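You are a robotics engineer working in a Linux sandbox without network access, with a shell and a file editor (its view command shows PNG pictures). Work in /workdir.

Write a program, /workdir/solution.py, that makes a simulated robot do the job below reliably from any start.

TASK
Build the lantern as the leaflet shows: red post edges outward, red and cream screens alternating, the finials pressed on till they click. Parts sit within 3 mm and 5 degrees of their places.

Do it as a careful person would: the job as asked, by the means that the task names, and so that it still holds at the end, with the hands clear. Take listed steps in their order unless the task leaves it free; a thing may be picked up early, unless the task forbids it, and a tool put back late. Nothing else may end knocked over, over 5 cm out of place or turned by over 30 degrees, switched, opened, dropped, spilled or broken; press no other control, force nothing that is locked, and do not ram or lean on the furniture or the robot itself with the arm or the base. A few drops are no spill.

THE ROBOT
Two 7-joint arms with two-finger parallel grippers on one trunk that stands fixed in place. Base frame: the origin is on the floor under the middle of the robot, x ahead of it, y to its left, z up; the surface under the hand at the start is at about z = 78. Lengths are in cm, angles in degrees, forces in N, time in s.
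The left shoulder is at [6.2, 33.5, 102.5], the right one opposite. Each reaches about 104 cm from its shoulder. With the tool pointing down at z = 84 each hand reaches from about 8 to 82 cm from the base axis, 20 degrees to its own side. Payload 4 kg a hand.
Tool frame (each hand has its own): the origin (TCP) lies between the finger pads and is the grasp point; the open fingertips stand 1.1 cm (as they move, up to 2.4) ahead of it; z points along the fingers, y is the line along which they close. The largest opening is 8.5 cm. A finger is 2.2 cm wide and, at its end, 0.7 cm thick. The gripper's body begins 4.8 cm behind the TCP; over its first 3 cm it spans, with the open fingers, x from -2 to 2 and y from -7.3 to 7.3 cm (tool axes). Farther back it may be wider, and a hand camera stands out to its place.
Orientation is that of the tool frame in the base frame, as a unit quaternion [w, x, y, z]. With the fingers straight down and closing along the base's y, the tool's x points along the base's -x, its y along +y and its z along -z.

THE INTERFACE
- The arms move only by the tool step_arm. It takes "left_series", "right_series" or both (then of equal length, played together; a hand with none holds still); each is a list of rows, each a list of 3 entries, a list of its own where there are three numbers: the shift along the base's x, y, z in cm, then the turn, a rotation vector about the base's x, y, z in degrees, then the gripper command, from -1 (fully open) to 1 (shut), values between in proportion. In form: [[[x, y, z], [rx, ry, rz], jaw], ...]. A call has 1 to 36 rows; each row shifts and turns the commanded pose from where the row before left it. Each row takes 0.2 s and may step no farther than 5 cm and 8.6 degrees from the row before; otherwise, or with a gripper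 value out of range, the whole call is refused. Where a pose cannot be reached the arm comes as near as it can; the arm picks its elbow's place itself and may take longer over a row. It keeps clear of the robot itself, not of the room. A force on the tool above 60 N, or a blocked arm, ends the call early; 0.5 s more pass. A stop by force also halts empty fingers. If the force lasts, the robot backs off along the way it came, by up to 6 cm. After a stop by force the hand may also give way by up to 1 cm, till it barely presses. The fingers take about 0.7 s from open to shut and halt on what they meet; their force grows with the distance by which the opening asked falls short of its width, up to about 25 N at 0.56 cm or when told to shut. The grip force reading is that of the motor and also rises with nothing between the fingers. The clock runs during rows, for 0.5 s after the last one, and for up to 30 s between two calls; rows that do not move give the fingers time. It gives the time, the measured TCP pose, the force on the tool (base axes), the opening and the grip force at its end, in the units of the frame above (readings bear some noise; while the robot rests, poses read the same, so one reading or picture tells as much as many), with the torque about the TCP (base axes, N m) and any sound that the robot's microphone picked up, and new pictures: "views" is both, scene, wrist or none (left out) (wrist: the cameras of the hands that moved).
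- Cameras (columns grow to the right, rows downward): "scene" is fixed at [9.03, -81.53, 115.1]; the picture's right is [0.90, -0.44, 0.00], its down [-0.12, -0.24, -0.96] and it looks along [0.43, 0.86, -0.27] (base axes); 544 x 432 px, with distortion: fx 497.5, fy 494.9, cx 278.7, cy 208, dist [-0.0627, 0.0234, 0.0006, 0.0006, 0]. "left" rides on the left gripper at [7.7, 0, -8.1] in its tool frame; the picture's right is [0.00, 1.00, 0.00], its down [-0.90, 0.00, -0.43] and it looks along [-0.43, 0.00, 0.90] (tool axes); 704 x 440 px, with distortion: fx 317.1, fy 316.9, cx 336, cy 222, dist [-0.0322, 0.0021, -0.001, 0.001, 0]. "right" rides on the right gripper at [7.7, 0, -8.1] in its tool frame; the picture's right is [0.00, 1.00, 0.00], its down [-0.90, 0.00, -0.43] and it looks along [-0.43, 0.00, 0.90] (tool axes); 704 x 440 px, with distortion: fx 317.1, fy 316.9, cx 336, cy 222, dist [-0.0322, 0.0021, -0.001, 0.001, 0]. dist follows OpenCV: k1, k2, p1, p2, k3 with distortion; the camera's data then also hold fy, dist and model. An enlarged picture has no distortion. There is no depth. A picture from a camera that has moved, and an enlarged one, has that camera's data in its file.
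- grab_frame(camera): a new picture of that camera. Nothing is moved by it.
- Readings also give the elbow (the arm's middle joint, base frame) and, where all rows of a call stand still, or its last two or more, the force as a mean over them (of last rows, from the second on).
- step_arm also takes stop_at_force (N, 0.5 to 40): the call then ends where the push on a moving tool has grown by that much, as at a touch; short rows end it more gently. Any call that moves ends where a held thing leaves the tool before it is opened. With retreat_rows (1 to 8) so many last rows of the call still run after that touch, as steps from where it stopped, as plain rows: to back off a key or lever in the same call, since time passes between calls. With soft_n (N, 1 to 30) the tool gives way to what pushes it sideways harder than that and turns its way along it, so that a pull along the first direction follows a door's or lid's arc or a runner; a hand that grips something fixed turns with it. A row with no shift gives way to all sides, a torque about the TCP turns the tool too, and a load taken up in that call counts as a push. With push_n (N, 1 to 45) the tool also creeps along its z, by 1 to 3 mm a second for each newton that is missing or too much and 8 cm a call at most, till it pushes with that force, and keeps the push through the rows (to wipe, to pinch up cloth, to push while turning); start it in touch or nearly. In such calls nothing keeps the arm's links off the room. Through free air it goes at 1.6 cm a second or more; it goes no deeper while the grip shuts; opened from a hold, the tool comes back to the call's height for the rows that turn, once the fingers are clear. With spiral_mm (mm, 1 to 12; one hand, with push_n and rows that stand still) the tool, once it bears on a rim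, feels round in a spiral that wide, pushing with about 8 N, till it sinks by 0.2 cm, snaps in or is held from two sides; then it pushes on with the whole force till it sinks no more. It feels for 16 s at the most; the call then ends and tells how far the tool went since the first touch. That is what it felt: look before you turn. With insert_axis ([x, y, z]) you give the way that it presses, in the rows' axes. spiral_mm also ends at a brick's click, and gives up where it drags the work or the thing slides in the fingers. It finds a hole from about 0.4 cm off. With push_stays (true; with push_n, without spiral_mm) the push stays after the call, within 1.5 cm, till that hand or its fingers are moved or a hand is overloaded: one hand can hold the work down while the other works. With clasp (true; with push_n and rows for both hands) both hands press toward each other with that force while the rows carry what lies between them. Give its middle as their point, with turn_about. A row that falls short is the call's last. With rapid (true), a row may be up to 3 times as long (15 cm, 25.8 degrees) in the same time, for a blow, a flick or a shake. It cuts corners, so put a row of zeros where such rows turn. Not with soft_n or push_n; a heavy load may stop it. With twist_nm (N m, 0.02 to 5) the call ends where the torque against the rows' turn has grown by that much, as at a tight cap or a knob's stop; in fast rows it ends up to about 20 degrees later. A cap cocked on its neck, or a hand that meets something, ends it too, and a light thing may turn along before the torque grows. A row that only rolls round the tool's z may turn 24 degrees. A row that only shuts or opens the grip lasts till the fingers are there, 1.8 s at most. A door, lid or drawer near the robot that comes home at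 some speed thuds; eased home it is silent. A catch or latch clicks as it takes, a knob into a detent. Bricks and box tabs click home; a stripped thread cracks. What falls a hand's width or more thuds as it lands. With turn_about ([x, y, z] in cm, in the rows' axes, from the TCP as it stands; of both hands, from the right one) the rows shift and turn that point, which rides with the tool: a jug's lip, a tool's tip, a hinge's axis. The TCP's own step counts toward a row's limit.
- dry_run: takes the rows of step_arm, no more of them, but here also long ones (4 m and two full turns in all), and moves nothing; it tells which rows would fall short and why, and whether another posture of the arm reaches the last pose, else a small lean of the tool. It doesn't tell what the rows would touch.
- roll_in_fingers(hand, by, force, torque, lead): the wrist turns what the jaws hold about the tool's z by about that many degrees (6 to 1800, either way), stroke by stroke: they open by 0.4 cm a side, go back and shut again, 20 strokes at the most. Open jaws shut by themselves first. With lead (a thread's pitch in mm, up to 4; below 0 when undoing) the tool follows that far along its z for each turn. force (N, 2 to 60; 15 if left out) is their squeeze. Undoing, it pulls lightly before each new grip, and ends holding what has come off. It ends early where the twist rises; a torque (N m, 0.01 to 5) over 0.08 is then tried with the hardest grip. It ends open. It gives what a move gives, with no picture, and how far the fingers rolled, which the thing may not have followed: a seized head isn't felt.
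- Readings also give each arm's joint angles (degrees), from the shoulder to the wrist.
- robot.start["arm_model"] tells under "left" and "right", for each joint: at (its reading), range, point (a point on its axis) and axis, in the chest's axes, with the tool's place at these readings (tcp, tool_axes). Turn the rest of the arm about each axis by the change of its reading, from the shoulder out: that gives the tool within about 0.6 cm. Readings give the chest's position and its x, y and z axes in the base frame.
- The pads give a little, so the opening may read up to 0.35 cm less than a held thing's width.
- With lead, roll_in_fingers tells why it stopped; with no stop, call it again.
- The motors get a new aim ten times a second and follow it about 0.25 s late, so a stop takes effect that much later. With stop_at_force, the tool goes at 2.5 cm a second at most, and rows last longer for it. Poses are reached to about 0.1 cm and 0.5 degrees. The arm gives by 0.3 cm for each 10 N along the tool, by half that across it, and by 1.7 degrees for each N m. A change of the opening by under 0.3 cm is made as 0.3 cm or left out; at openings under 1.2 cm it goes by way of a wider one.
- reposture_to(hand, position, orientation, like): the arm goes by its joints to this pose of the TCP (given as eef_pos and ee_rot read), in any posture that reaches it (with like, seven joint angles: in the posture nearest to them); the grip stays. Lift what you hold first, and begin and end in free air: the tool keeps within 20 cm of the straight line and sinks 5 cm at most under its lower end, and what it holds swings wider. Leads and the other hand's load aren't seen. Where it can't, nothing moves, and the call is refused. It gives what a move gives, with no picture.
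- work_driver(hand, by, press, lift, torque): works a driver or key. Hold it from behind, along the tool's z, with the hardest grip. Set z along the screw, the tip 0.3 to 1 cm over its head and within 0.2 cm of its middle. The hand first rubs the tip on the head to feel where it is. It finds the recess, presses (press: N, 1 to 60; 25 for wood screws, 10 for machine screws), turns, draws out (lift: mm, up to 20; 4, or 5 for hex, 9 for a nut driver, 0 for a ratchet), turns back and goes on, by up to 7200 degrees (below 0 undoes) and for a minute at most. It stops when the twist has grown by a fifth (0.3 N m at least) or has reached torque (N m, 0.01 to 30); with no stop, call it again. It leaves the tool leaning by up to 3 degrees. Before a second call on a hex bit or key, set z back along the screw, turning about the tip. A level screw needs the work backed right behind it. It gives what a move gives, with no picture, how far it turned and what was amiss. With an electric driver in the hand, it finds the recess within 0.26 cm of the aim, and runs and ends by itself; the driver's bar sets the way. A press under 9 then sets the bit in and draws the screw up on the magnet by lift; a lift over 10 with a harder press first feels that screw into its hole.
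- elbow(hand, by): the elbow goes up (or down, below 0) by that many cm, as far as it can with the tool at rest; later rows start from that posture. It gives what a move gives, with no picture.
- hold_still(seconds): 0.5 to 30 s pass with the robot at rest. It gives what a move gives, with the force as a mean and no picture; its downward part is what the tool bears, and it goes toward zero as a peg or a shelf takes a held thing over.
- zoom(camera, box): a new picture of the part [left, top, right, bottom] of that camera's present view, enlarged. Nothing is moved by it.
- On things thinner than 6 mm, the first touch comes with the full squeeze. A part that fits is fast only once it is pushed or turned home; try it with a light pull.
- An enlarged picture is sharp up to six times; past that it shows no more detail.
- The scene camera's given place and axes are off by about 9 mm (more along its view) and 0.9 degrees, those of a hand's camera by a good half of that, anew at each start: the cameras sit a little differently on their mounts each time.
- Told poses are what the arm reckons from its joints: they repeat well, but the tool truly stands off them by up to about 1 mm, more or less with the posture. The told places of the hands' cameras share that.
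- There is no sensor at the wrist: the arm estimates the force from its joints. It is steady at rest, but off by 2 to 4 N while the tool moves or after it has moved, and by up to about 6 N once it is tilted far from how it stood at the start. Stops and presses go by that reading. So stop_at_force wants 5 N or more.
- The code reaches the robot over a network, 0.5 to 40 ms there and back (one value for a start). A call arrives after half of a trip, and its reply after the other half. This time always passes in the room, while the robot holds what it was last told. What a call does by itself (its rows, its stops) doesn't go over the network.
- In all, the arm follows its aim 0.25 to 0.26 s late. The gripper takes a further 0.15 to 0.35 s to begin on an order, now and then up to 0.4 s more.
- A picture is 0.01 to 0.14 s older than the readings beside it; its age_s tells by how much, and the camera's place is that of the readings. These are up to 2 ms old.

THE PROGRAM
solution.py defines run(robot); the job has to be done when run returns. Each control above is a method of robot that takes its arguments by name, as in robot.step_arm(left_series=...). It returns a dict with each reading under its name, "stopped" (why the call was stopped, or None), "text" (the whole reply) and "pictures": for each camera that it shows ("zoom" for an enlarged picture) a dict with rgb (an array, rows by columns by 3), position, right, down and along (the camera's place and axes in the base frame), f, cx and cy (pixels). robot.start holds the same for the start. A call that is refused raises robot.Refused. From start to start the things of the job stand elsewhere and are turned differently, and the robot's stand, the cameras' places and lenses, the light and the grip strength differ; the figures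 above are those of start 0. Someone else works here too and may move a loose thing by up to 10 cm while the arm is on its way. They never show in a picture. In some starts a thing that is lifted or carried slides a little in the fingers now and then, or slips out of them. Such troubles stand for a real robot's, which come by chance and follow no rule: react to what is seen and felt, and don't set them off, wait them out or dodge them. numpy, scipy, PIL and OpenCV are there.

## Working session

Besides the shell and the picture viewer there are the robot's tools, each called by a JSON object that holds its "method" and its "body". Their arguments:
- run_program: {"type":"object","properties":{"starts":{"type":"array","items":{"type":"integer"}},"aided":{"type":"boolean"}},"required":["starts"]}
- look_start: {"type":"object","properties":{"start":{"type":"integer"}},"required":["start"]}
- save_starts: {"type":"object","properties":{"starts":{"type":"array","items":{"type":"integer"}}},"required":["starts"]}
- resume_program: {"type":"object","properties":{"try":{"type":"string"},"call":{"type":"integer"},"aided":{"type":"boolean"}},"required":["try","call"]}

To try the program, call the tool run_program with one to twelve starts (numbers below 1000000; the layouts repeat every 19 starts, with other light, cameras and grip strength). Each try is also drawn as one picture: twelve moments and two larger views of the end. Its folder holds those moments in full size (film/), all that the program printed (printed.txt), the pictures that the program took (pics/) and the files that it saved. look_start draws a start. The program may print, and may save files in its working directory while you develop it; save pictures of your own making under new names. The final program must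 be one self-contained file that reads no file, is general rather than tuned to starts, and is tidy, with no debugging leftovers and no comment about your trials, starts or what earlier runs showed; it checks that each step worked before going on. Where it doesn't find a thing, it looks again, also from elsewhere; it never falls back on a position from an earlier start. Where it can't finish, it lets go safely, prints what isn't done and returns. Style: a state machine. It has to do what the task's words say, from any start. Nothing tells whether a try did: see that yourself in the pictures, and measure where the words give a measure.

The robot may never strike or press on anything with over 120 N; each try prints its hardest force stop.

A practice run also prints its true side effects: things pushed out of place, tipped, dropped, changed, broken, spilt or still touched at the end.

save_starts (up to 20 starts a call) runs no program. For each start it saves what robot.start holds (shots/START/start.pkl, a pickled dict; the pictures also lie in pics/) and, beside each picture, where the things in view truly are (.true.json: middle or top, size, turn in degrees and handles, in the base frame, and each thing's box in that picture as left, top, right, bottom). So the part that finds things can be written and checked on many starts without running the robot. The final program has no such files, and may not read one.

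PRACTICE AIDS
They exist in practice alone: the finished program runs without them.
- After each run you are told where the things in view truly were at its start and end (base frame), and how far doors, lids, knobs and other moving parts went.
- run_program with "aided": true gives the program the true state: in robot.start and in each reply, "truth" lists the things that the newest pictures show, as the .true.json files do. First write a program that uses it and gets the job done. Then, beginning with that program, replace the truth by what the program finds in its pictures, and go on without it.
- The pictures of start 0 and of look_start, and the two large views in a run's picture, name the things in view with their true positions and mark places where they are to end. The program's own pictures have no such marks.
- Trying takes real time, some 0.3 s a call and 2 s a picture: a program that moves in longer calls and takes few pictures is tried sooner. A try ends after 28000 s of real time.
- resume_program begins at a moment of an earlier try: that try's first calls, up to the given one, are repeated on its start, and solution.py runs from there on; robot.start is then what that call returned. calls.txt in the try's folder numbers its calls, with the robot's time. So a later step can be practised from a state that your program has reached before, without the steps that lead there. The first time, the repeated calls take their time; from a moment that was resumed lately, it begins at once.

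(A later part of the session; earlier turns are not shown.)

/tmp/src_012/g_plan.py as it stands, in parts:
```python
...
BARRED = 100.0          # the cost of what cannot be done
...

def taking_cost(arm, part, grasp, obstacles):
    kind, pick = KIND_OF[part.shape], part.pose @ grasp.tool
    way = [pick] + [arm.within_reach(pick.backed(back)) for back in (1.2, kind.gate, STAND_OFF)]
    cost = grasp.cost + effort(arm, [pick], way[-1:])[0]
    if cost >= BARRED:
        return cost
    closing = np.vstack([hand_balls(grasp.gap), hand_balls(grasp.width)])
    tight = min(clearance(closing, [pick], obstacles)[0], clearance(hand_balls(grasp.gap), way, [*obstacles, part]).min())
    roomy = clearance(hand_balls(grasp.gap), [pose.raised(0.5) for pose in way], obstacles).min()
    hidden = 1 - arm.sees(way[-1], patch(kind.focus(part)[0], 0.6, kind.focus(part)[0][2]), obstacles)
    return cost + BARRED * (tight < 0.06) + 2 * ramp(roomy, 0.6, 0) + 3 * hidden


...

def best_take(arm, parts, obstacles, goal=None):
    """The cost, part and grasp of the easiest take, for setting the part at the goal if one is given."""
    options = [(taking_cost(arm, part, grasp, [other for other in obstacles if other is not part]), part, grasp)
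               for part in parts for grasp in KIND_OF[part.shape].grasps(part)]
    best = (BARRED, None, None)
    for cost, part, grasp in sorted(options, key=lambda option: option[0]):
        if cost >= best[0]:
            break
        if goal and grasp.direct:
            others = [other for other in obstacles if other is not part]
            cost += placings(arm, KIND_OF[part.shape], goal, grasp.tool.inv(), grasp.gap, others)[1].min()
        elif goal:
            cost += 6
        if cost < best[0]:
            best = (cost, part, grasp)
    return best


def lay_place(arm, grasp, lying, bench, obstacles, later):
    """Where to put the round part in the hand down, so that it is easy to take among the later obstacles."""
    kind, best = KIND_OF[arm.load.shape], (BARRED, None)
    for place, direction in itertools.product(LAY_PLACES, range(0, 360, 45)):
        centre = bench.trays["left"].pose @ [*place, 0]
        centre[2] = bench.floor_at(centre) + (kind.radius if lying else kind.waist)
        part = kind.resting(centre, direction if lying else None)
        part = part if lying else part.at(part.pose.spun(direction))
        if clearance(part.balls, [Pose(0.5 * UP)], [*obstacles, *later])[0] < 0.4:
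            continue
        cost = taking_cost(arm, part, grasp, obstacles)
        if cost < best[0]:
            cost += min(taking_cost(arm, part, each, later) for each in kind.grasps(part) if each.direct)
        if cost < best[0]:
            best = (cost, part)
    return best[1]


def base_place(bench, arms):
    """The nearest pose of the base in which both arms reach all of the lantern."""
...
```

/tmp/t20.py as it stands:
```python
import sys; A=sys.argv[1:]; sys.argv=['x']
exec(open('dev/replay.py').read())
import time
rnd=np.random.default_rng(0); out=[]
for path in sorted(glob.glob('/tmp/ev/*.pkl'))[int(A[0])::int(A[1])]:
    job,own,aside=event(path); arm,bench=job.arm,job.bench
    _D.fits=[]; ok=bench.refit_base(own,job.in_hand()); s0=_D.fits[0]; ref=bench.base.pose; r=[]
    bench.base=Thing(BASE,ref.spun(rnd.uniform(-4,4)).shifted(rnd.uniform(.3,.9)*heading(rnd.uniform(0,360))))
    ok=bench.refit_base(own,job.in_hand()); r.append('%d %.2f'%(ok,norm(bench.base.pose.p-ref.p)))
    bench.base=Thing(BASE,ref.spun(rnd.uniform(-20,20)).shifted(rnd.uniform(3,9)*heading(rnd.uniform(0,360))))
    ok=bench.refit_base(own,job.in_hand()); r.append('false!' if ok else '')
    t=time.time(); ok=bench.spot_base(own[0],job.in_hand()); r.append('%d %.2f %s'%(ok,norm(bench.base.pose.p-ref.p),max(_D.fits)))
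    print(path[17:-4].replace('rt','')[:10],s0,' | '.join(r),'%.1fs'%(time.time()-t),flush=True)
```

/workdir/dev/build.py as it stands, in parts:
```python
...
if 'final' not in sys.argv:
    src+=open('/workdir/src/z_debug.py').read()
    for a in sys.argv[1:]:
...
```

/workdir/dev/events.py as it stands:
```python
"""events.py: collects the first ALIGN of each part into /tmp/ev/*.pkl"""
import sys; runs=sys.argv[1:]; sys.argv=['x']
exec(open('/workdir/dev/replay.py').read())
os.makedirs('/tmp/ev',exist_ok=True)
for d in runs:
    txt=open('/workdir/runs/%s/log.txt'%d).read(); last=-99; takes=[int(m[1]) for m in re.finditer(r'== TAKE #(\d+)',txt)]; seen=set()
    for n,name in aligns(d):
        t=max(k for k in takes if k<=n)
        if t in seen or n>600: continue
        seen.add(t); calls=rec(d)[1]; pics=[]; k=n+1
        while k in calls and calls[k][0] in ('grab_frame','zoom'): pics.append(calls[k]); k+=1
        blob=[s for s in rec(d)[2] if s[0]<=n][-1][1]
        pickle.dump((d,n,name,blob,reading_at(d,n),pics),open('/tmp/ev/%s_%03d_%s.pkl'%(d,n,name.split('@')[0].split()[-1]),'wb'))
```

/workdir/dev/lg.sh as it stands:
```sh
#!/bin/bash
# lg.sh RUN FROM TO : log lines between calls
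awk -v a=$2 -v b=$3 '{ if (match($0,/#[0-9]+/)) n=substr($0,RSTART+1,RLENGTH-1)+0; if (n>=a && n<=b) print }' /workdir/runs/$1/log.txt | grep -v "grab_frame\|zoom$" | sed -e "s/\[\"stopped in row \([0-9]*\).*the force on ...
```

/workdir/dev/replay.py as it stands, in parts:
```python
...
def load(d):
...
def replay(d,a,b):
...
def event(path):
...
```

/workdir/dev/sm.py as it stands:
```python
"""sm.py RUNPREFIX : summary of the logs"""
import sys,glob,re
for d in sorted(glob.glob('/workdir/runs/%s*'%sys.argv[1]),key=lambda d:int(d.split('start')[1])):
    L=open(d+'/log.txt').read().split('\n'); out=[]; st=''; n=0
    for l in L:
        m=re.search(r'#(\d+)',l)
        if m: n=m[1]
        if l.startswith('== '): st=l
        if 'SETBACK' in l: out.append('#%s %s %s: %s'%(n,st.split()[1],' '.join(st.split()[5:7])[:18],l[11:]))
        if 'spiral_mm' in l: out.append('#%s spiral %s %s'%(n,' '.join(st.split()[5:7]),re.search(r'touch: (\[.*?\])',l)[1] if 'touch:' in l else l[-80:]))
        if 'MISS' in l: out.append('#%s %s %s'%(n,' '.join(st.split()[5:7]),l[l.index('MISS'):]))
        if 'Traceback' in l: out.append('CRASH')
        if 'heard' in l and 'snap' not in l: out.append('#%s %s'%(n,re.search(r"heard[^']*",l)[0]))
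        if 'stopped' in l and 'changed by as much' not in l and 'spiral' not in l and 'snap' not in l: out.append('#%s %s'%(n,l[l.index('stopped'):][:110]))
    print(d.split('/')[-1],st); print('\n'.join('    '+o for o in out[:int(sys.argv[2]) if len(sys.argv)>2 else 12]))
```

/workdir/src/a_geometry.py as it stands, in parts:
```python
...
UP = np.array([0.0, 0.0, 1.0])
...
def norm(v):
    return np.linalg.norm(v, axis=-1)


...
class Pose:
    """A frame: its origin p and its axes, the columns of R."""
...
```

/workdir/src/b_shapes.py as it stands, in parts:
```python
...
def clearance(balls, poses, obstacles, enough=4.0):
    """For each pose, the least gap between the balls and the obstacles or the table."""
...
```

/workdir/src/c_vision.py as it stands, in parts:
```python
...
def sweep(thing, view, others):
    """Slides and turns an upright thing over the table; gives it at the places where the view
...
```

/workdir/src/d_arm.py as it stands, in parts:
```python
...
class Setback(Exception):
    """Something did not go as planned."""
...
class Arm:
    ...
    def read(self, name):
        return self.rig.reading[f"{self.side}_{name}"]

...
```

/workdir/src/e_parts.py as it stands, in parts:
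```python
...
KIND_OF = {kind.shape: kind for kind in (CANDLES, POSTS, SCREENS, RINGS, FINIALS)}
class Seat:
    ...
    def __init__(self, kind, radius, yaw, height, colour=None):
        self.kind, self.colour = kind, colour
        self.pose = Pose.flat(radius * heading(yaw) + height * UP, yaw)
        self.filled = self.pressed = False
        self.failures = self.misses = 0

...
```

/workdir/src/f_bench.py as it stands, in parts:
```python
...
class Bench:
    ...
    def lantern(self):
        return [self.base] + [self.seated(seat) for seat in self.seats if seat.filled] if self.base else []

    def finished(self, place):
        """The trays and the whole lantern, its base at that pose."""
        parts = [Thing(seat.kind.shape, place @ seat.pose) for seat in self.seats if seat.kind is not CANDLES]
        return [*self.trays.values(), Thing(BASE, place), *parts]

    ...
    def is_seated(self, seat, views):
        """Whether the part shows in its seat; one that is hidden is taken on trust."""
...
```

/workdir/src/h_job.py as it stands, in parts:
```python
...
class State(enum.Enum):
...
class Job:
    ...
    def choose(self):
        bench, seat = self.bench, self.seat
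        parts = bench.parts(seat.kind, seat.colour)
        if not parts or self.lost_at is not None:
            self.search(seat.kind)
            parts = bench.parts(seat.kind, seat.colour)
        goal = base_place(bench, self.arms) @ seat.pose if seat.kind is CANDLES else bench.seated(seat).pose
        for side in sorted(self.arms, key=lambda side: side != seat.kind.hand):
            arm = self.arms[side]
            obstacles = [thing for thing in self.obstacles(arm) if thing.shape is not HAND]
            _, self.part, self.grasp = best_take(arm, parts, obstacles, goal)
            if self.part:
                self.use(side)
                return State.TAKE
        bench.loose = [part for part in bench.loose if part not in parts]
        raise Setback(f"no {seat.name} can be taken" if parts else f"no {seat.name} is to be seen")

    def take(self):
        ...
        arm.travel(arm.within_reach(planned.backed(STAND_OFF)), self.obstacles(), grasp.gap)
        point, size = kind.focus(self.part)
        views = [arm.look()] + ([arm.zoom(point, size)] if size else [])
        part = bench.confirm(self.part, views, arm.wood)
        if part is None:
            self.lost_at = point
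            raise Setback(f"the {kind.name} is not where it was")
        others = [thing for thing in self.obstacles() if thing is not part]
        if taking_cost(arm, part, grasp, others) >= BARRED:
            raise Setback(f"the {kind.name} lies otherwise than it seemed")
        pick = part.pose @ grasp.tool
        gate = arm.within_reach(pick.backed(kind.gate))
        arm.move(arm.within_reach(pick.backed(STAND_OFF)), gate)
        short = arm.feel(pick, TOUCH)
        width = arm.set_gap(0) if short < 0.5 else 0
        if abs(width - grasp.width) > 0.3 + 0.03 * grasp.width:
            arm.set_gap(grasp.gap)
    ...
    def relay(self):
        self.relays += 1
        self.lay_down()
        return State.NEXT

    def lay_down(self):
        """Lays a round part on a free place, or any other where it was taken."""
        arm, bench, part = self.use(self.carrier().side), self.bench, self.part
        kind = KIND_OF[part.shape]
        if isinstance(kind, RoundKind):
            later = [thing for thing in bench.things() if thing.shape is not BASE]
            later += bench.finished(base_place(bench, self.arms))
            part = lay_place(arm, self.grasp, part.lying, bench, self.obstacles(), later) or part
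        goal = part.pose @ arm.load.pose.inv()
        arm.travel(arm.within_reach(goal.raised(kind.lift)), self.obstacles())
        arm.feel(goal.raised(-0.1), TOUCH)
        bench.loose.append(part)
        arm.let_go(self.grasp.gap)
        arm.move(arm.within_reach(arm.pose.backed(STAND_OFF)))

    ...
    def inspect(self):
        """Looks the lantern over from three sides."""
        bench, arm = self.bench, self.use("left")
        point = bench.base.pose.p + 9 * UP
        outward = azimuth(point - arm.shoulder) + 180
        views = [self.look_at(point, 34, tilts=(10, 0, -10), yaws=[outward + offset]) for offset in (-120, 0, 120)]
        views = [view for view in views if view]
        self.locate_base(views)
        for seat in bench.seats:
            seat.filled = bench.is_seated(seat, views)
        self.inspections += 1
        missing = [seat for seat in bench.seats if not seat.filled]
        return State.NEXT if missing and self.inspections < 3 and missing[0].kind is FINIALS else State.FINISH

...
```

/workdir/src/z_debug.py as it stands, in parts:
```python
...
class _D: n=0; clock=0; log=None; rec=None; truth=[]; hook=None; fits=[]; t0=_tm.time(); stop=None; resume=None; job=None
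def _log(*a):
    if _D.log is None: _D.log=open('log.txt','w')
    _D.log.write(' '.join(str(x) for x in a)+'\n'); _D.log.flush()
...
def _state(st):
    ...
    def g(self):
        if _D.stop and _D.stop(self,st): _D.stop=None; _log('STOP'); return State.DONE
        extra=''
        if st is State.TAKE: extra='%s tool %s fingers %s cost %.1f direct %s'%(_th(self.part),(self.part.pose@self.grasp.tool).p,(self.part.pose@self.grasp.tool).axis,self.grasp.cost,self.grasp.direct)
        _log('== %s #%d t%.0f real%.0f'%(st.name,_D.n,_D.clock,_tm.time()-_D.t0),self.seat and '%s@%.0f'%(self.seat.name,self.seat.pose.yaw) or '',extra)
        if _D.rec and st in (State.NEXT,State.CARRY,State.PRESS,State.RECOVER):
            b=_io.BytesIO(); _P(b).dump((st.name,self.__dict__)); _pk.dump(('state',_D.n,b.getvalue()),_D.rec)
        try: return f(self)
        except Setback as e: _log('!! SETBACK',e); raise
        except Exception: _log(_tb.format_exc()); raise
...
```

```bash
cd /workdir && dev/lg.sh 012_start13 418 475 175 | grep "==\|confirm\|SETB" | head -24; grep -A26 "== INSPECT" runs/012_start7/log.txt | grep -v step | cut -c1-60 | paste - - - | head -12; grep -A36 "== INSPECT" runs/012_start10/log.txt | grep is_seated | cut -c17-60 | paste - - - - | head
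```

```text
== CHECK #418 t603 real883 finial@-60 
== NEXT #420 t603 real888 finial@-60 
== CHOOSE #420 t603 real888 finial@60 
== TAKE #420 t603 real889 finial@60 FINIAL [47.56 30.84 79.7 ] az-158 ln90.0 ERR[4.61 1.29 0.  ] tyaw-33.0 ttilt90 tool [45.42 30.   81.59] fingers [ 0.47  0.18 -0.87] cost 0.
      confirm [0.9] FINIAL [47.55 30.7  79.71] az-158 ln90.2 ERR[4.6  1.15 0.01] tyaw-33.0 ttilt90 moved [-0.01 -0.15  0.01]
!! SETBACK the finial lies otherwise than it seemed
== RECOVER #424 t610 real903 finial@60 
== NEXT #424 t610 real903 finial@60 
== CHOOSE #424 t610 real903 finial@60 
== TAKE #424 t610 real904 finial@60 FINIAL [40.96 28.19 79.7 ] az57 ln89.8 ERR[-0.16  0.12  0.  ] tyaw-33.0 ttilt90 tool [41.85 29.54 81.6 ] fingers [-0.19 -0.28 -0.94] cost 0
      confirm [0.86] FINIAL [41.02 27.93 79.72] az57 ln90.1 ERR[-0.1  -0.14  0.02] tyaw-33.0 ttilt90 moved [ 0.06 -0.26  0.02]
!! SETBACK the finial lies otherwise than it seemed
== RECOVER #428 t619 real923 finial@60 
== NEXT #428 t619 real923 finial@60 
== CHOOSE #428 t619 real923 finial@60 
== TAKE #428 t619 real925 finial@60 FINIAL [47.55 30.7  79.71] az-158 ln90.2 ERR[4.6  1.15 0.01] tyaw-33.0 ttilt90 tool [46.85 30.42 81.37] fingers [ 0.  0. -1.] cost 1.2 dire
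      confirm [0.85] FINIAL [47.42 30.56 79.72] az-159 ln90.1 ERR[4.47 1.01 0.02] tyaw-33.0 ttilt90 moved [-0.14 -0.14  0.01]
== RELAY #436 t631 real948 finial@60 
== NEXT #441 t642 real961 finial@60 
== CHOOSE #441 t642 real961 finial@60 
== TAKE #441 t642 real963 finial@60 FINIAL [55.57 34.05 78.9 ] az90 ln90.0 ERR[13.77  6.19 -0.8 ] tyaw-33.0 ttilt90 tool [55.57 34.8  80.56] fingers [ 0.  0. -1.] cost 1.2 dir
      confirm [0.93] FINIAL [55.48 33.94 78.9 ] az90 ln89.9 ERR[13.67  6.07 -0.79] tyaw-33.0 ttilt90 moved [-0.09 -0.12  0.  ]
== RELAY #449 t652 real971 finial@60 
== NEXT #454 t660 real980 finial@60 
== INSPECT #555 t776 real1188  	  #558 grab_frame	  #561 grab_frame
  #564 grab_frame	      refit_base [0.67] (True, 'BASE [49.67 -0.46 80.7 ] az1	      is_seated [0.72] ('candle', np.True_)
      is_seated [0.66] ('post', np.True_)	      is_seated [0.6] ('post', np.True_)	      is_seated [0.7] ('post', np.True_)
      is_seated [0.64] ('post', np.True_)	      is_seated [0.48] ('post', np.True_)	      is_seated [0.45] ('post', np.True_)
      is_seated [0.27] ('red screen', False)	      is_seated [0.27] ('red screen', False)	      is_seated [0.26] ('red screen', False)
      is_seated [0.7] ('cream screen', np.True_)	      is_seated [0.61] ('cream screen', np.True_)	      is_seated [0.31] ('cream screen', False)
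      is_seated [0.9] ('ring', np.True_)	      is_seated [0.67] ('finial', np.True_)	      is_seated [0.5] ('finial', np.True_)
      is_seated [0.5] ('finial', np.True_)	      is_seated [0.57] ('finial', np.True_)	      is_seated [0.61] ('finial', np.True_)
[0.76] ('candle', np.True_)	[0.43] ('post', np.True_)	[0.7] ('post', np.True_)	[0.77] ('post', np.True_)
[0.82] ('post', np.True_)	[0.64] ('post', np.True_)	[0.45] ('post', np.True_)	[0.38] ('red screen', False)
[0.41] ('red screen', np.True_)	[0.41] ('red screen', np.True_)	[0.72] ('cream screen', np.True_)	[0.76] ('cream screen', np.True_)
[0.61] ('cream screen', np.True_)	[0.82] ('ring', np.True_)	[0.7] ('finial', np.True_)	[0.72] ('finial', np.True_)
[0.59] ('finial', np.True_)	[0.55] ('finial', np.True_)	[0.66] ('finial', np.True_)	[0.78] ('finial', np.True_)
```

```bash
cd /workdir && for k in candle post "red screen" "cream screen" ring finial; do echo -n "$k: "; for r in 3 4 6 7 8 9 10; do grep -A5 "== CHECK" runs/012_start$r/log.txt | grep "is_seated.*'$k'" | sed 's/.*\[0*\(\.[0-9]*\)\].*/\1/'; done | sort | head -8 | tr '\n' ' '; echo; done
python3 - <<'EOF'
def sub(s,a,b,new):
    i=s.index(a); j=s.index(b,i); return s[:i]+new+s[j:]
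p='src/g_plan.py'; s=open(p).read()
s=s.replace("def taking_cost(arm, part, grasp, obstacles):","def taking_cost(arm, part, grasp, obstacles, least=0.06):").replace("BARRED * (tight < 0.06)","BARRED * (tight < least)")
s=s.replace('''def best_take(arm, parts, obstacles, goal=None):
    """The cost, part and grasp of the easiest take, for setting the part at the goal if one is given."""''','''def best_take(arm, parts, obstacles, goal=None, detour=6.0):
    """The cost, part and grasp of the easiest take, for setting the part at the goal if one is
    given; detour is the cost of having to lay it down and take it again."""''').replace("            cost += 6\n","            cost += detour\n")
s=s.replace("def lay_place(arm, grasp, lying, bench, obstacles, later):","def lay_place(arm, grasp, was, bench, obstacles, later):")
s=s.replace("    kind, best = KIND_OF[arm.load.shape], (BARRED, None)\n","    kind, lying, best = KIND_OF[was.shape], was.lying, (BARRED, None)\n")
s=s.replace("        if clearance(part.balls, [Pose(0.5 * UP)], [*obstacles, *later])[0] < 0.4:","        if norm(part.middle - was.middle) < 2 or clearance(part.balls, [Pose(0.5 * UP)], [*obstacles, *later])[0] < 0.4:")
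open(p,'w').write(s)
p='src/h_job.py'; s=open(p).read()
s=s.replace("best_take(arm, parts, obstacles, goal)","best_take(arm, parts, obstacles, goal, 6 + 10 * seat.relays)")
s=s.replace("if taking_cost(arm, part, grasp, others) >= BARRED:","if taking_cost(arm, part, grasp, others, least=-0.08) >= BARRED:")
s=s.replace('''        self.relays += 1
        self.lay_down()
''','''        self.relays += 1
        self.lay_down()
        if self.seat:
            self.seat.relays += 1
            if self.seat.relays > 3:
                raise Setback(f"the {self.seat.name} can't be taken the right way")
''')
s=s.replace("later += bench.finished(base_place(bench, self.arms))","later += bench.fences + bench.finished(base_place(bench, self.arms))").replace("lay_place(arm, self.grasp, part.lying,","lay_place(arm, self.grasp, part,")
s=s.replace('"""Looks the lantern over from three sides."""','"""Looks the lantern over from three sides; the ring and the finials hold all the rest."""')
s=s.replace("        for seat in bench.seats:\n            seat.filled = bench.is_seated(seat, views)","        for seat in bench.steps[-2] + bench.steps[-1]:\n            seat.filled = bench.is_seated(seat, views)")
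open(p,'w').write(s)
p='src/e_parts.py'; s=open(p).read()
s=s.replace("self.failures = self.misses = 0","self.failures = self.misses = self.relays = 0")
open(p,'w').write(s)
p='src/z_debug.py'; s=open(p).read()
s=s.replace("        extra=''\n","        if _D.clock>2500 and st is not State.FINISH: _log('TIMECAP'); return State.FINISH\n        extra=''\n")
open(p,'w').write(s)
EOF
python3 dev/build.py
```

```text
candle: .8 .84 .84 .86 .89 .9 .94 
post: .12 .63 .7 .71 .73 .73 .74 .74 
red screen: .65 .69 .82 .84 .85 .86 .88 .9 
cream screen: .87 .87 .9 .9 .91 .92 .96 
ring: .78 .85 
finial: .49 .57 .58 .64 .66 .68 .69 .72 
2406 lines
```

{"method": "run_program", "body": {"starts": [11,12,14,15,16,17,18,19], "aided": true}}

```text
start 11: the program ran to its end; ended at 805 s after 557 calls; force stops 0; side effects: lan finial2 is still touched; picture: runs/015_start11/film.png
truly, at the start (base frame, cm): lantern base middle [39.2, -9.1, 79.3], turned -171.0 degrees; battery candle middle [35.9, 5.4, 82.0], turned 93.0 degrees; top ring middle [40.1, -33.8, 80.5], turned -88.0 degrees; lantern post middle [48.0, 27.1, 86.7], turned -90.0 degrees; lantern screen middle [52.8, -38.4, 84.7], turned -88.0 degrees; lantern post middle [48.0, 20.1, 86.7], turned -90.0 degrees; lantern screen middle [52.4, -28.1, 84.7], turned -88.0 degrees; lantern post middle [48.0, 13.1, 86.7], turned -90.0 degrees; lantern screen middle [56.9, -27.9, 84.7], turned -88.0 degrees; lantern post middle [55.0, 27.1, 86.7], turned -90.0 degrees; lantern screen middle [57.3, -38.3, 84.7], turned -88.0 degrees; lantern post middle [55.0, 20.1, 86.7], turned -90.0 degrees; lantern screen middle [61.8, -38.1, 84.7], turned -88.0 degrees; lantern post middle [55.0, 13.1, 86.7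], turned -90.0 degrees; lantern screen middle [61.4, -27.7, 84.7], turned -88.0 degrees; brass finial middle [31.4, 27.9, 79.7], turned -39.0 degrees
truly, at the end (base frame, cm): lantern base middle [39.2, -9.1, 79.3], turned -171.0 degrees; battery candle middle [39.2, -9.1, 83.2], turned 102.0 degrees; top ring middle [39.2, -9.1, 93.2], turned -111.0 degrees; lantern post middle [47.0, -7.9, 87.1], turned 9.0 degrees; lantern screen middle [44.7, -4.7, 86.6], turned -51.0 degrees; lantern post middle [36.4, -16.4, 87.0], turned -111.0 degrees; lantern screen middle [45.7, -11.5, 86.6], turned -112.0 degrees; lantern post middle [44.1, -15.2, 87.0], turned -51.0 degrees; lantern screen middle [40.3, -15.9, 86.6], turned -171.0 degrees; lantern post middle [34.3, -2.9, 87.0], turned 129.0 degrees; lantern screen middle [38.2, -2.2, 86.6], turned -171.0 degrees; lantern post middle [42.1, -1.7, 87.0], turned 69.0 degrees; lantern post middle [31.4, -10.2, 87.1], turned -171.0 degrees; lantern screen middle [33.8, -13.3, 86.6], turned -51.0 degrees; brass finial middle [31.5, 28.1, 79.7], turned 54.0 degrees; brass finial middle [47.2, -7.9, 95.1], turned -81.0 degrees
carry: the left hand fell short
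carry: the left hand fell short
carry: the left hand fell short
carry: the left hand fell short
carry: the left hand fell short
carry: the left hand fell short
carry: the left hand fell short
finish: the left hand fell short
not done: finial not in place, finial not in place, finial not in place, finial not pressed home, finial not pressed home, finial not pressed home

start 12: the program ran to its end; ended at 640 s after 431 calls; force stops 0; side effects: none; picture: runs/015_start12/film.png
truly, at the start (base frame, cm): lantern base middle [43.0, -1.4, 79.3], turned -91.0 degrees; battery candle middle [32.0, 22.4, 82.8], turned -45.0 degrees; top ring middle [39.4, -25.2, 80.5], turned -90.0 degrees; lantern post middle [48.0, 32.1, 86.7], turned -90.0 degrees; lantern screen middle [51.9, -30.4, 84.7], turned -90.0 degrees; lantern post middle [48.0, 25.1, 86.7], turned -90.0 degrees; lantern screen middle [51.8, -20.0, 84.7], turned -90.0 degrees; lantern post middle [48.0, 18.1, 86.7], turned -90.0 degrees; lantern screen middle [56.3, -19.9, 84.7], turned -90.0 degrees; lantern post middle [55.0, 32.1, 86.7], turned -90.0 degrees; lantern screen middle [56.4, -30.3, 84.7], turned -90.0 degrees; lantern post middle [55.0, 25.1, 86.7], turned -90.0 degrees; lantern screen middle [60.9, -30.3, 84.7], turned -90.0 degrees; lantern post middle [55.0, 18.1, 86.7], turned -90.0 degrees; lantern screen middle [60.8, -19.9, 84.7], turned -90.0 degrees; brass finial middle [34.5, 32.3, 79.7], turned 169.0 degrees
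truly, at the end (base frame, cm): lantern base middle [43.0, -1.4, 79.3], turned -91.0 degrees; top ring middle [43.1, -1.3, 93.2], turned -91.0 degrees; lantern post middle [49.9, 2.5, 87.0], turned 29.0 degrees; lantern screen middle [46.6, 4.6, 86.6], turned -31.0 degrees; lantern post middle [42.9, -9.3, 87.0], turned -91.0 degrees; lantern post middle [49.8, -5.4, 87.0], turned -31.0 degrees; lantern screen middle [46.5, -7.4, 86.6], turned -151.0 degrees; lantern post middle [36.3, 2.7, 87.0], turned 149.0 degrees; lantern screen middle [39.7, 4.7, 86.6], turned -151.0 degrees; lantern post middle [43.2, 6.5, 87.1], turned 89.0 degrees; lantern screen middle [36.1, -1.2, 86.6], turned -91.0 degrees; lantern post middle [36.1, -5.2, 87.1], turned -151.0 degrees; lantern screen middle [39.5, -7.3, 86.6], turned -31.0 degrees; brass finial middle [34.5, 32.3, 79.7], turned 169.0 degrees; brass finial middle [38.8, 29.4, 79.7], turned 146.0 degrees; brass finial middle [43.4, 18.2, 79.7], turned -158.0 degrees
take: the finial lies otherwise than it seemed
carry: reposture_to was refused: it found no way there; nothing moved
carry: reposture_to was refused: it found no way there; nothing moved
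carry: reposture_to was refused: it found no way there; nothing moved
carry: reposture_to was refused: it found no way there; nothing moved
carry: reposture_to was refused: it found no way there; nothing moved
carry: reposture_to was refused: it found no way there; nothing moved
not done: finial not in place, finial not in place, finial not in place, finial not in place, finial not in place, finial not pressed home

start 14: the program ran to its end; ended at 906 s after 587 calls; force stops 0; side effects: none; picture: runs/015_start14/film.png
truly, at the start (base frame, cm): lantern base middle [48.5, -2.0, 79.3], turned -82.0 degrees; battery candle middle [34.1, 14.8, 82.8], turned -128.0 degrees; top ring middle [39.4, -27.0, 80.5], turned -91.0 degrees; lantern post middle [48.0, 32.1, 86.7], turned -90.0 degrees; lantern screen middle [51.8, -32.4, 84.7], turned -91.0 degrees; lantern post middle [48.0, 25.1, 86.7], turned -90.0 degrees; lantern screen middle [52.0, -22.0, 84.7], turned -91.0 degrees; lantern post middle [48.0, 18.1, 86.7], turned -90.0 degrees; lantern screen middle [56.5, -22.1, 84.7], turned -91.0 degrees; lantern post middle [55.0, 32.1, 86.7], turned -90.0 degrees; lantern screen middle [56.3, -32.5, 84.7], turned -91.0 degrees; lantern post middle [55.0, 25.1, 86.7], turned -90.0 degrees; lantern screen middle [60.8, -32.6, 84.7], turned -91.0 degrees; lantern post middle [55.0, 18.1, 86.7], turned -90.0 degrees; lantern screen middle [61.0, -22.2, 84.7], turned -91.0 degrees; brass finial middle [34.0, 33.5, 80.0], turned -90.0 degrees
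truly, at the end (base frame, cm): lantern base middle [48.5, -2.0, 79.3], turned -82.0 degrees; battery candle middle [48.4, -2.0, 83.2], turned -119.0 degrees; top ring middle [48.5, -2.0, 93.2], turned -82.0 degrees; lantern post middle [54.7, 2.9, 87.0], turned 38.0 degrees; lantern screen middle [55.5, -1.0, 86.6], turned -82.0 degrees; lantern post middle [49.6, -9.8, 87.1], turned -82.0 degrees; lantern screen middle [51.1, 4.5, 86.6], turned -22.0 degrees; lantern post middle [55.8, -4.9, 87.0], turned -22.0 degrees; lantern screen middle [44.3, 3.5, 86.6], turned -142.0 degrees; lantern post middle [41.2, 1.0, 87.0], turned 159.0 degrees; lantern screen middle [52.9, -7.4, 86.6], turned -142.0 degrees; lantern post middle [47.4, 5.8, 87.1], turned 98.0 degrees; lantern screen middle [46.0, -8.4, 86.6], turned -22.0 degrees; lantern post middle [42.3, -6.8, 87.0], turned -142.0 degrees; lantern screen middle [41.7, -3.0, 86.6], turned -82.0 degrees; brass finial middle [49.7, -10.0, 95.0], turned -80.0 degrees
take: the fingers did not get the finial
take: the finial is not where it was
the lantern is built

start 15: the program ran to its end; ended at 900 s after 590 calls; force stops 0; side effects: none; picture: runs/015_start15/film.png
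truly, at the start (base frame, cm): lantern base middle [53.2, -1.9, 79.3], turned 168.0 degrees; battery candle middle [36.4, 15.3, 82.8], turned 11.0 degrees; top ring middle [39.9, -27.2, 80.5], turned -95.0 degrees; lantern post middle [48.0, 32.2, 86.7], turned -90.0 degrees; lantern screen middle [51.8, -33.5, 84.7], turned -95.0 degrees; lantern post middle [48.0, 25.2, 86.7], turned -90.0 degrees; lantern screen middle [52.8, -23.1, 84.7], turned -95.0 degrees; lantern post middle [48.0, 18.2, 86.7], turned -90.0 degrees; lantern screen middle [57.2, -23.5, 84.7], turned -95.0 degrees; lantern post middle [55.0, 32.2, 86.7], turned -90.0 degrees; lantern screen middle [56.3, -33.9, 84.7], turned -95.0 degrees; lantern post middle [55.0, 25.2, 86.7], turned -90.0 degrees; lantern screen middle [60.8, -34.3, 84.7], turned -95.0 degrees; lantern post middle [55.0, 18.2, 86.7], turned -90.0 degrees; lantern screen middle [61.7, -23.9, 84.7], turned -95.0 degrees; brass finial middle [34.0, 33.5, 80.0], turned -90.0 degrees
truly, at the end (base frame, cm): lantern base middle [51.2, -2.1, 79.3], turned 169.0 degrees; battery candle middle [51.2, -2.1, 83.2], turned -75.0 degrees; top ring middle [51.2, -2.2, 93.2], turned -71.0 degrees; lantern post middle [46.1, -8.1, 87.1], turned -134.0 degrees; lantern screen middle [57.8, 0.2, 86.6], turned -70.0 degrees; lantern post middle [53.9, -9.6, 87.0], turned -70.0 degrees; lantern screen middle [52.5, 4.7, 86.6], turned -11.0 degrees; lantern post middle [59.0, -3.6, 87.0], turned -11.0 degrees; lantern screen middle [46.0, 2.4, 86.6], turned -130.0 degrees; lantern post middle [43.5, -0.7, 87.0], turned 169.0 degrees; lantern screen middle [56.6, -6.6, 86.6], turned -131.0 degrees; lantern post middle [48.6, 5.3,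 87.0], turned 109.0 degrees; lantern screen middle [50.0, -9.0, 86.6], turned 170.0 degrees; lantern post middle [56.4, 3.9, 87.1], turned 50.0 degrees; lantern screen middle [44.8, -4.4, 86.6], turned -71.0 degrees; brass finial middle [56.5, 4.0, 95.0], turned -72.0 degrees
take: the finial is not where it was
the lantern is built

start 16: the program ran to its end; ended at 332 s after 316 calls; force stops 0; side effects: none; picture: runs/015_start16/film.png
truly, at the start (base frame, cm): lantern base middle [48.1, -2.1, 79.3], turned -179.0 degrees; battery candle middle [32.1, 18.7, 82.8], turned 37.0 degrees; top ring middle [38.8, -30.0, 80.5], turned -89.0 degrees; lantern post middle [48.0, 32.1, 86.7], turned -90.0 degrees; lantern screen middle [51.4, -34.8, 84.7], turned -89.0 degrees; lantern post middle [48.0, 25.1, 86.7], turned -90.0 degrees; lantern screen middle [51.2, -24.4, 84.7], turned -89.0 degrees; lantern post middle [48.0, 18.1, 86.7], turned -90.0 degrees; lantern screen middle [55.7, -24.3, 84.7], turned -89.0 degrees; lantern post middle [55.0, 32.1, 86.7], turned -90.0 degrees; lantern screen middle [55.9, -34.7, 84.7], turned -89.0 degrees; lantern post middle [55.0, 25.1, 86.7], turned -90.0 degrees; lantern screen middle [60.4, -34.6, 84.7], turned -89.0 degrees; lantern post middle [55.0, 18.1, 86.7], turned -90.0 degrees; lantern screen middle [60.2, -24.2, 84.7], turned -89.0 degrees; brass finial middle [32.2, 28.5, 79.7], turned 87.0 degrees
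truly, at the end (base frame, cm): lantern base middle [48.1, -2.1, 79.3], turned -179.0 degrees; battery candle middle [45.8, 39.9, 82.0], turned 87.0 degrees; top ring middle [38.8, -30.0, 80.5], turned -89.0 degrees; lantern post middle [48.0, 32.1, 86.7], turned -90.0 degrees; lantern screen middle [51.4, -34.8, 84.7], turned -89.0 degrees; lantern post middle [48.0, 25.1, 86.7], turned -90.0 degrees; lantern screen middle [51.2, -24.4, 84.7], turned -89.0 degrees; lantern post middle [48.0, 18.1, 86.7], turned -90.0 degrees; lantern screen middle [55.7, -24.3, 84.7], turned -89.0 degrees; lantern post middle [55.0, 32.1, 86.7], turned -90.0 degrees; lantern screen middle [55.9, -34.7, 84.7], turned -89.0 degrees; lantern post middle [55.0, 25.1, 86.7], turned -90.0 degrees; lantern screen middle [60.4, -34.6, 84.7], turned -89.0 degrees; lantern post middle [55.0, 18.1, 86.7], turned -90.0 degrees; lantern screen middle [60.2, -24.2, 84.7], turned -89.0 degrees; brass finial middle [32.5, 28.5, 79.7], turned -1.0 degrees
insert: the candle does not go in
insert: the candle does not go in
insert: the candle does not go in
insert: the candle does not go in
insert: the candle does not go in
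insert: the candle does not go in
insert: the candle does not go in
not done: candle not in place, post not in place, post not in place, post not in place, post not in place, post not in place, post not in place, red screen not in place, red screen not in place, red screen not in place, cream screen not in place, cream screen not in place, cream screen not in place, ring not in place, finial not in place, finial not in place, finial not in place, finial not in place, finial not in place, finial not in place

start 17: the program ran to its end; ended at 802 s after 486 calls; force stops 0; side effects: none; picture: runs/015_start17/film.png
truly, at the start (base frame, cm): lantern base middle [46.8, -6.9, 79.3], turned 93.0 degrees; battery candle middle [37.7, 3.0, 80.0], turned -178.0 degrees; top ring middle [38.9, -32.8, 80.5], turned -89.0 degrees; lantern post middle [48.0, 27.1, 86.7], turned -90.0 degrees; lantern screen middle [51.5, -37.7, 84.7], turned -89.0 degrees; lantern post middle [48.0, 20.1, 86.7], turned -90.0 degrees; lantern screen middle [51.3, -27.3, 84.7], turned -89.0 degrees; lantern post middle [48.0, 13.1, 86.7], turned -90.0 degrees; lantern screen middle [55.8, -27.3, 84.7], turned -89.0 degrees; lantern post middle [55.0, 27.1, 86.7], turned -90.0 degrees; lantern screen middle [56.0, -37.7, 84.7], turned -89.0 degrees; lantern post middle [55.0, 20.1, 86.7], turned -90.0 degrees; lantern screen middle [60.5, -37.6, 84.7], turned -89.0 degrees; lantern post middle [55.0, 13.1, 86.7], turned -90.0 degrees; lantern screen middle [60.3, -27.2, 84.7], turned -89.0 degrees; brass finial middle [36.0, 30.0, 79.7], turned -69.0 degrees
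truly, at the end (base frame, cm): lantern base middle [51.0, -2.5, 79.3], turned 54.0 degrees; battery candle middle [51.0, -2.6, 83.2], turned -174.0 degrees; top ring middle [38.9, -32.8, 80.5], turned -89.0 degrees; lantern post middle [43.2, -1.7, 87.0], turned 174.0 degrees; lantern screen middle [56.6, -6.6, 86.6], turned -126.0 degrees; lantern post middle [46.5, -8.9, 87.0], turned -125.0 degrees; lantern screen middle [57.5, 5.8, 81.3], turned -105.0 degrees; lantern post middle [54.3, -9.7, 87.0], turned -66.0 degrees; lantern screen middle [51.6, 4.4, 86.6], turned 174.0 degrees; lantern post middle [47.8, 4.6, 87.0], turned 114.0 degrees; lantern screen middle [56.0, -37.7, 84.7], turned -89.0 degrees; lantern post middle [55.6, 3.8, 87.1], turned 54.0 degrees; lantern screen middle [44.7, -5.4, 86.6], turned -65.0 degrees; lantern post middle [58.9, -3.3, 87.0], turned -6.0 degrees; lantern screen middle [60.4, -27.2, 84.7], turned -89.0 degrees; brass finial middle [36.0, 30.0, 79.7], turned -69.0 degrees
carry: the right hand fell short
carry: the right hand fell short
carry: the right hand fell short
carry: the right hand fell short
carry: the right hand fell short
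align: the base had to be found again
insert: the part slipped out of the fingers
not done: cream screen not in place, cream screen not in place, cream screen not in place, ring not in place, finial not in place, finial not in place, finial not in place, finial not in place, finial not in place, finial not in place

start 18: the program ran to its end; ended at 857 s after 564 calls; force stops 0; side effects: none; picture: runs/015_start18/film.png
truly, at the start (base frame, cm): lantern base middle [39.5, -1.2, 79.3], turned 108.0 degrees; battery candle middle [38.0, 18.1, 82.8], turned -79.0 degrees; top ring middle [38.9, -28.1, 80.5], turned -87.0 degrees; lantern post middle [48.1, 31.6, 86.7], turned -89.0 degrees; lantern screen middle [51.6, -32.7, 84.7], turned -87.0 degrees; lantern post middle [48.2, 24.6, 86.7], turned -89.0 degrees; lantern screen middle [51.1, -22.3, 84.7], turned -87.0 degrees; lantern post middle [48.3, 17.6, 86.7], turned -89.0 degrees; lantern screen middle [55.6, -22.1, 84.7], turned -87.0 degrees; lantern post middle [55.1, 31.7, 86.7], turned -89.0 degrees; lantern screen middle [56.1, -32.5, 84.7], turned -87.0 degrees; lantern post middle [55.2, 24.7, 86.7], turned -89.0 degrees; lantern screen middle [60.6, -32.2, 84.7], turned -87.0 degrees; lantern post middle [55.3, 17.7, 86.7], turned -89.0 degrees; lantern screen middle [60.1, -21.8, 84.7], turned -87.0 degrees; brass finial middle [32.5, 27.4, 79.7], turned -44.0 degrees
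truly, at the end (base frame, cm): lantern base middle [39.5, -1.2, 79.3], turned 108.0 degrees; battery candle middle [39.4, -1.2, 83.2], turned -76.0 degrees; top ring middle [39.5, -1.2, 93.2], turned -72.0 degrees; lantern post middle [34.2, -7.0, 87.0], turned -132.0 degrees; lantern screen middle [46.1, 0.9, 86.6], turned -72.0 degrees; lantern post middle [47.2, -2.8, 87.0], turned -12.0 degrees; lantern screen middle [41.1, 5.6, 86.6], turned -12.0 degrees; lantern post middle [41.9, -8.7, 87.0], turned -72.0 degrees; lantern screen middle [34.4, 3.5, 86.6], turned -133.0 degrees; lantern post middle [37.1, 6.3, 87.0], turned 108.0 degrees; lantern screen middle [44.7, -5.8, 86.6], turned -132.0 degrees; lantern post middle [31.8, 0.5, 87.0], turned 168.0 degrees; lantern screen middle [38.1, -8.0, 86.6], turned -12.0 degrees; lantern post middle [44.8, 4.7, 87.0], turned 48.0 degrees; lantern screen middle [32.9, -3.4, 86.6], turned -72.0 degrees; brass finial middle [31.7, 0.5, 95.0], turned -178.0 degrees
the lantern is built

start 19: the program ran to its end; ended at 901 s after 601 calls; force stops 0; side effects: none; picture: runs/015_start19/film.png
truly, at the start (base frame, cm): lantern base middle [44.6, -2.9, 79.3], turned 13.0 degrees; battery candle middle [39.5, 8.4, 80.0], turned -16.0 degrees; top ring middle [40.1, -27.8, 80.5], turned -95.0 degrees; lantern post middle [48.0, 32.1, 86.7], turned -90.0 degrees; lantern screen middle [52.1, -34.0, 84.7], turned -95.0 degrees; lantern post middle [48.0, 25.1, 86.7], turned -90.0 degrees; lantern screen middle [52.9, -23.6, 84.7], turned -95.0 degrees; lantern post middle [48.0, 18.1, 86.7], turned -90.0 degrees; lantern screen middle [57.4, -24.0, 84.7], turned -95.0 degrees; lantern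 post middle [55.0, 32.1, 86.7], turned -90.0 degrees; lantern screen middle [56.6, -34.3, 84.7], turned -95.0 degrees; lantern post middle [55.0, 25.1, 86.7], turned -90.0 degrees; lantern screen middle [61.1, -34.7, 84.7], turned -95.0 degrees; lantern post middle [55.0, 18.1, 86.7], turned -90.0 degrees; lantern screen middle [61.9, -24.3, 84.7], turned -95.0 degrees; brass finial middle [32.2, 19.0, 79.7], turned -72.0 degrees
truly, at the end (base frame, cm): lantern base middle [44.6, -2.9, 79.3], turned 13.0 degrees; battery candle middle [44.6, -2.9, 83.2], turned -59.0 degrees; top ring middle [44.6, -3.0, 93.2], turned -107.0 degrees; lantern post middle [42.4, -10.5, 87.0], turned -108.0 degrees; lantern screen middle [49.7, 1.9, 86.6], turned -47.0 degrees; lantern post middle [52.3, -1.1, 87.0], turned 13.0 degrees; lantern screen middle [51.3, -4.9, 86.6], turned -106.0 degrees; lantern post middle [50.0, -8.6, 87.1], turned -47.0 degrees; lantern screen middle [46.3, -9.7, 86.6], turned -166.0 degrees; lantern post middle [39.2, 2.8, 87.0], turned 133.0 degrees; lantern screen middle [43.1, 3.8, 86.6], turned -166.0 degrees; lantern post middle [37.0, -4.7, 87.0], turned -167.0 degrees; lantern post middle [46.9, 4.6, 87.0], turned 73.0 degrees; lantern screen middle [39.6, -7.6, 86.6], turned -47.0 degrees; brass finial middle [50.2, -8.7, 95.0], turned 57.0 degrees; brass finial middle [52.4, -1.1, 95.0], turned 73.0 degrees
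take: the candle is not where it was
the lantern is built
```

```bash
cd /workdir; python3 dev/sm.py 015 5 | cut -c1-150; n=$(grep -n "SETBACK" runs/015_start11/log.txt | head -1 | cut -d: -f1); sed -n "$((n-8)),$((n+8))p" runs/015_start11/log.txt | cut -c1-330
```

```text
015_start11 == FINISH #555 t798 real1102 finial@180 
    #434 finial@180 MISS 1 sunk 0.38 askew False
    #442 finial@180 MISS 2 sunk 0.01 askew False
    #450 finial@180 MISS 3 sunk -0.01 askew False
    #459 finial@180 MISS 4 sunk -0.00 askew False
    #467 finial@180 MISS 5 sunk 0.03 askew False
015_start12 == FINISH #422 t626 real860 finial@-120 
    #166 post@60 MISS 1 sunk -0.03 askew False
    #172 post@60 MISS 2 sunk 0.01 askew False
    #375 TAKE finial@-120 FINIAL: the finial lies otherwise than it seemed
    #402 CARRY finial@-120: reposture_to was refused: it found no way there; nothing moved
    #406 CARRY finial@-120: reposture_to was refused: it found no way there; nothing moved
015_start14 == FINISH #583 t898 real1189  
    #140 post@60 MISS 1 sunk -0.13 askew False
    #476 TAKE finial@120 FINIAL: the fingers did not get the finial
    #480 TAKE finial@120 FINIAL: the finial is not where it was
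015_start15 == FINISH #586 t894 real1177  
    #224 red screen@30 MISS 1 sunk 0.02 askew False
    #232 red screen@30 MISS 2 sunk 0.02 askew False
    #281 red screen@-90 MISS 1 sunk 0.00 askew False
    #398 TAKE finial@-60 FINIAL: the finial is not where it was
015_start16 == FINISH #307 t292 real481 candle@0 
    #66 candle@0 MISS 1 sunk 0.00 askew True
    #77 candle@0 MISS 2 sunk 0.00 askew True
    #87 candle@0 MISS 3 sunk 0.00 askew True
    #97 candle@0 MISS 4 sunk 0.00 askew True
    #107 candle@0 MISS 5 sunk 0.00 askew True
015_start17 == FINISH #481 t788 real1136 cream screen@90 
    #166 post@120 MISS 1 sunk 0.03 askew False
    #194 post@180 MISS 1 sunk 0.00 askew False
    #278 CARRY cream screen@90: the right hand fell short
    #280 CARRY cream screen@90: the right hand fell short
    #282 CARRY cream screen@90: the right hand fell short
015_start18 == FINISH #560 t850 real1130  
    #351 finial@-60 MISS 1 sunk 0.13 askew False
015_start19 == FINISH #597 t895 real1197  
    #61 TAKE candle@0 CANDLE: the candle is not where it was
    #225 red screen@30 MISS 1 sunk 0.02 askew False
    #295 cream screen@-30 MISS 1 sunk 0.02 askew False
    #345 cream screen@-150 MISS 1 sunk 0.01 askew False
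  #539 t786 step l 7 {'stop_at_force': 8.0} [29.91, -11.35, 98.29] F [5.0, -0.7, -2.8] o 1.72 
      lower [] h 2.24 foot [0.13 0.26]
  #540 t790 step l 13 {'stop_at_force': 6.0} [30.01, -11.37, 97.04] F [3.3, -0.5, -1.9] o 1.72 
      lower [] h 0.99 foot [0.23 0.24]
  #541 t791 step l 3 {'stop_at_force': 30} [30.51, -11.05, 98.65] F [2.5, -3.0, -2.8] o 1.72 
      withdraw [] MISS 14 sunk 0.05 askew False
== CARRY #541 t791 real1095 finial@180 
  #543 t792 step l 2  [31.0, -10.48, 99.25] F [1.6, -4.2, -2.0] o 1.72 
!! SETBACK the left hand fell short
== RECOVER #543 t792 real1096 finial@180 
== CARRY #543 t792 real1096 finial@180 
  #545 t793 step l 2  [30.97, -10.51, 99.23] F [1.7, -3.9, -2.1] o 1.72 
!! SETBACK the left hand fell short
== RECOVER #545 t793 real1097 finial@180 
== CARRY #545 t793 real1097 finial@180 
  #547 t794 step l 2  [30.97, -10.51, 99.24] F [1.8, -3.9, -2.1] o 1.72 
!! SETBACK the left hand fell short
```

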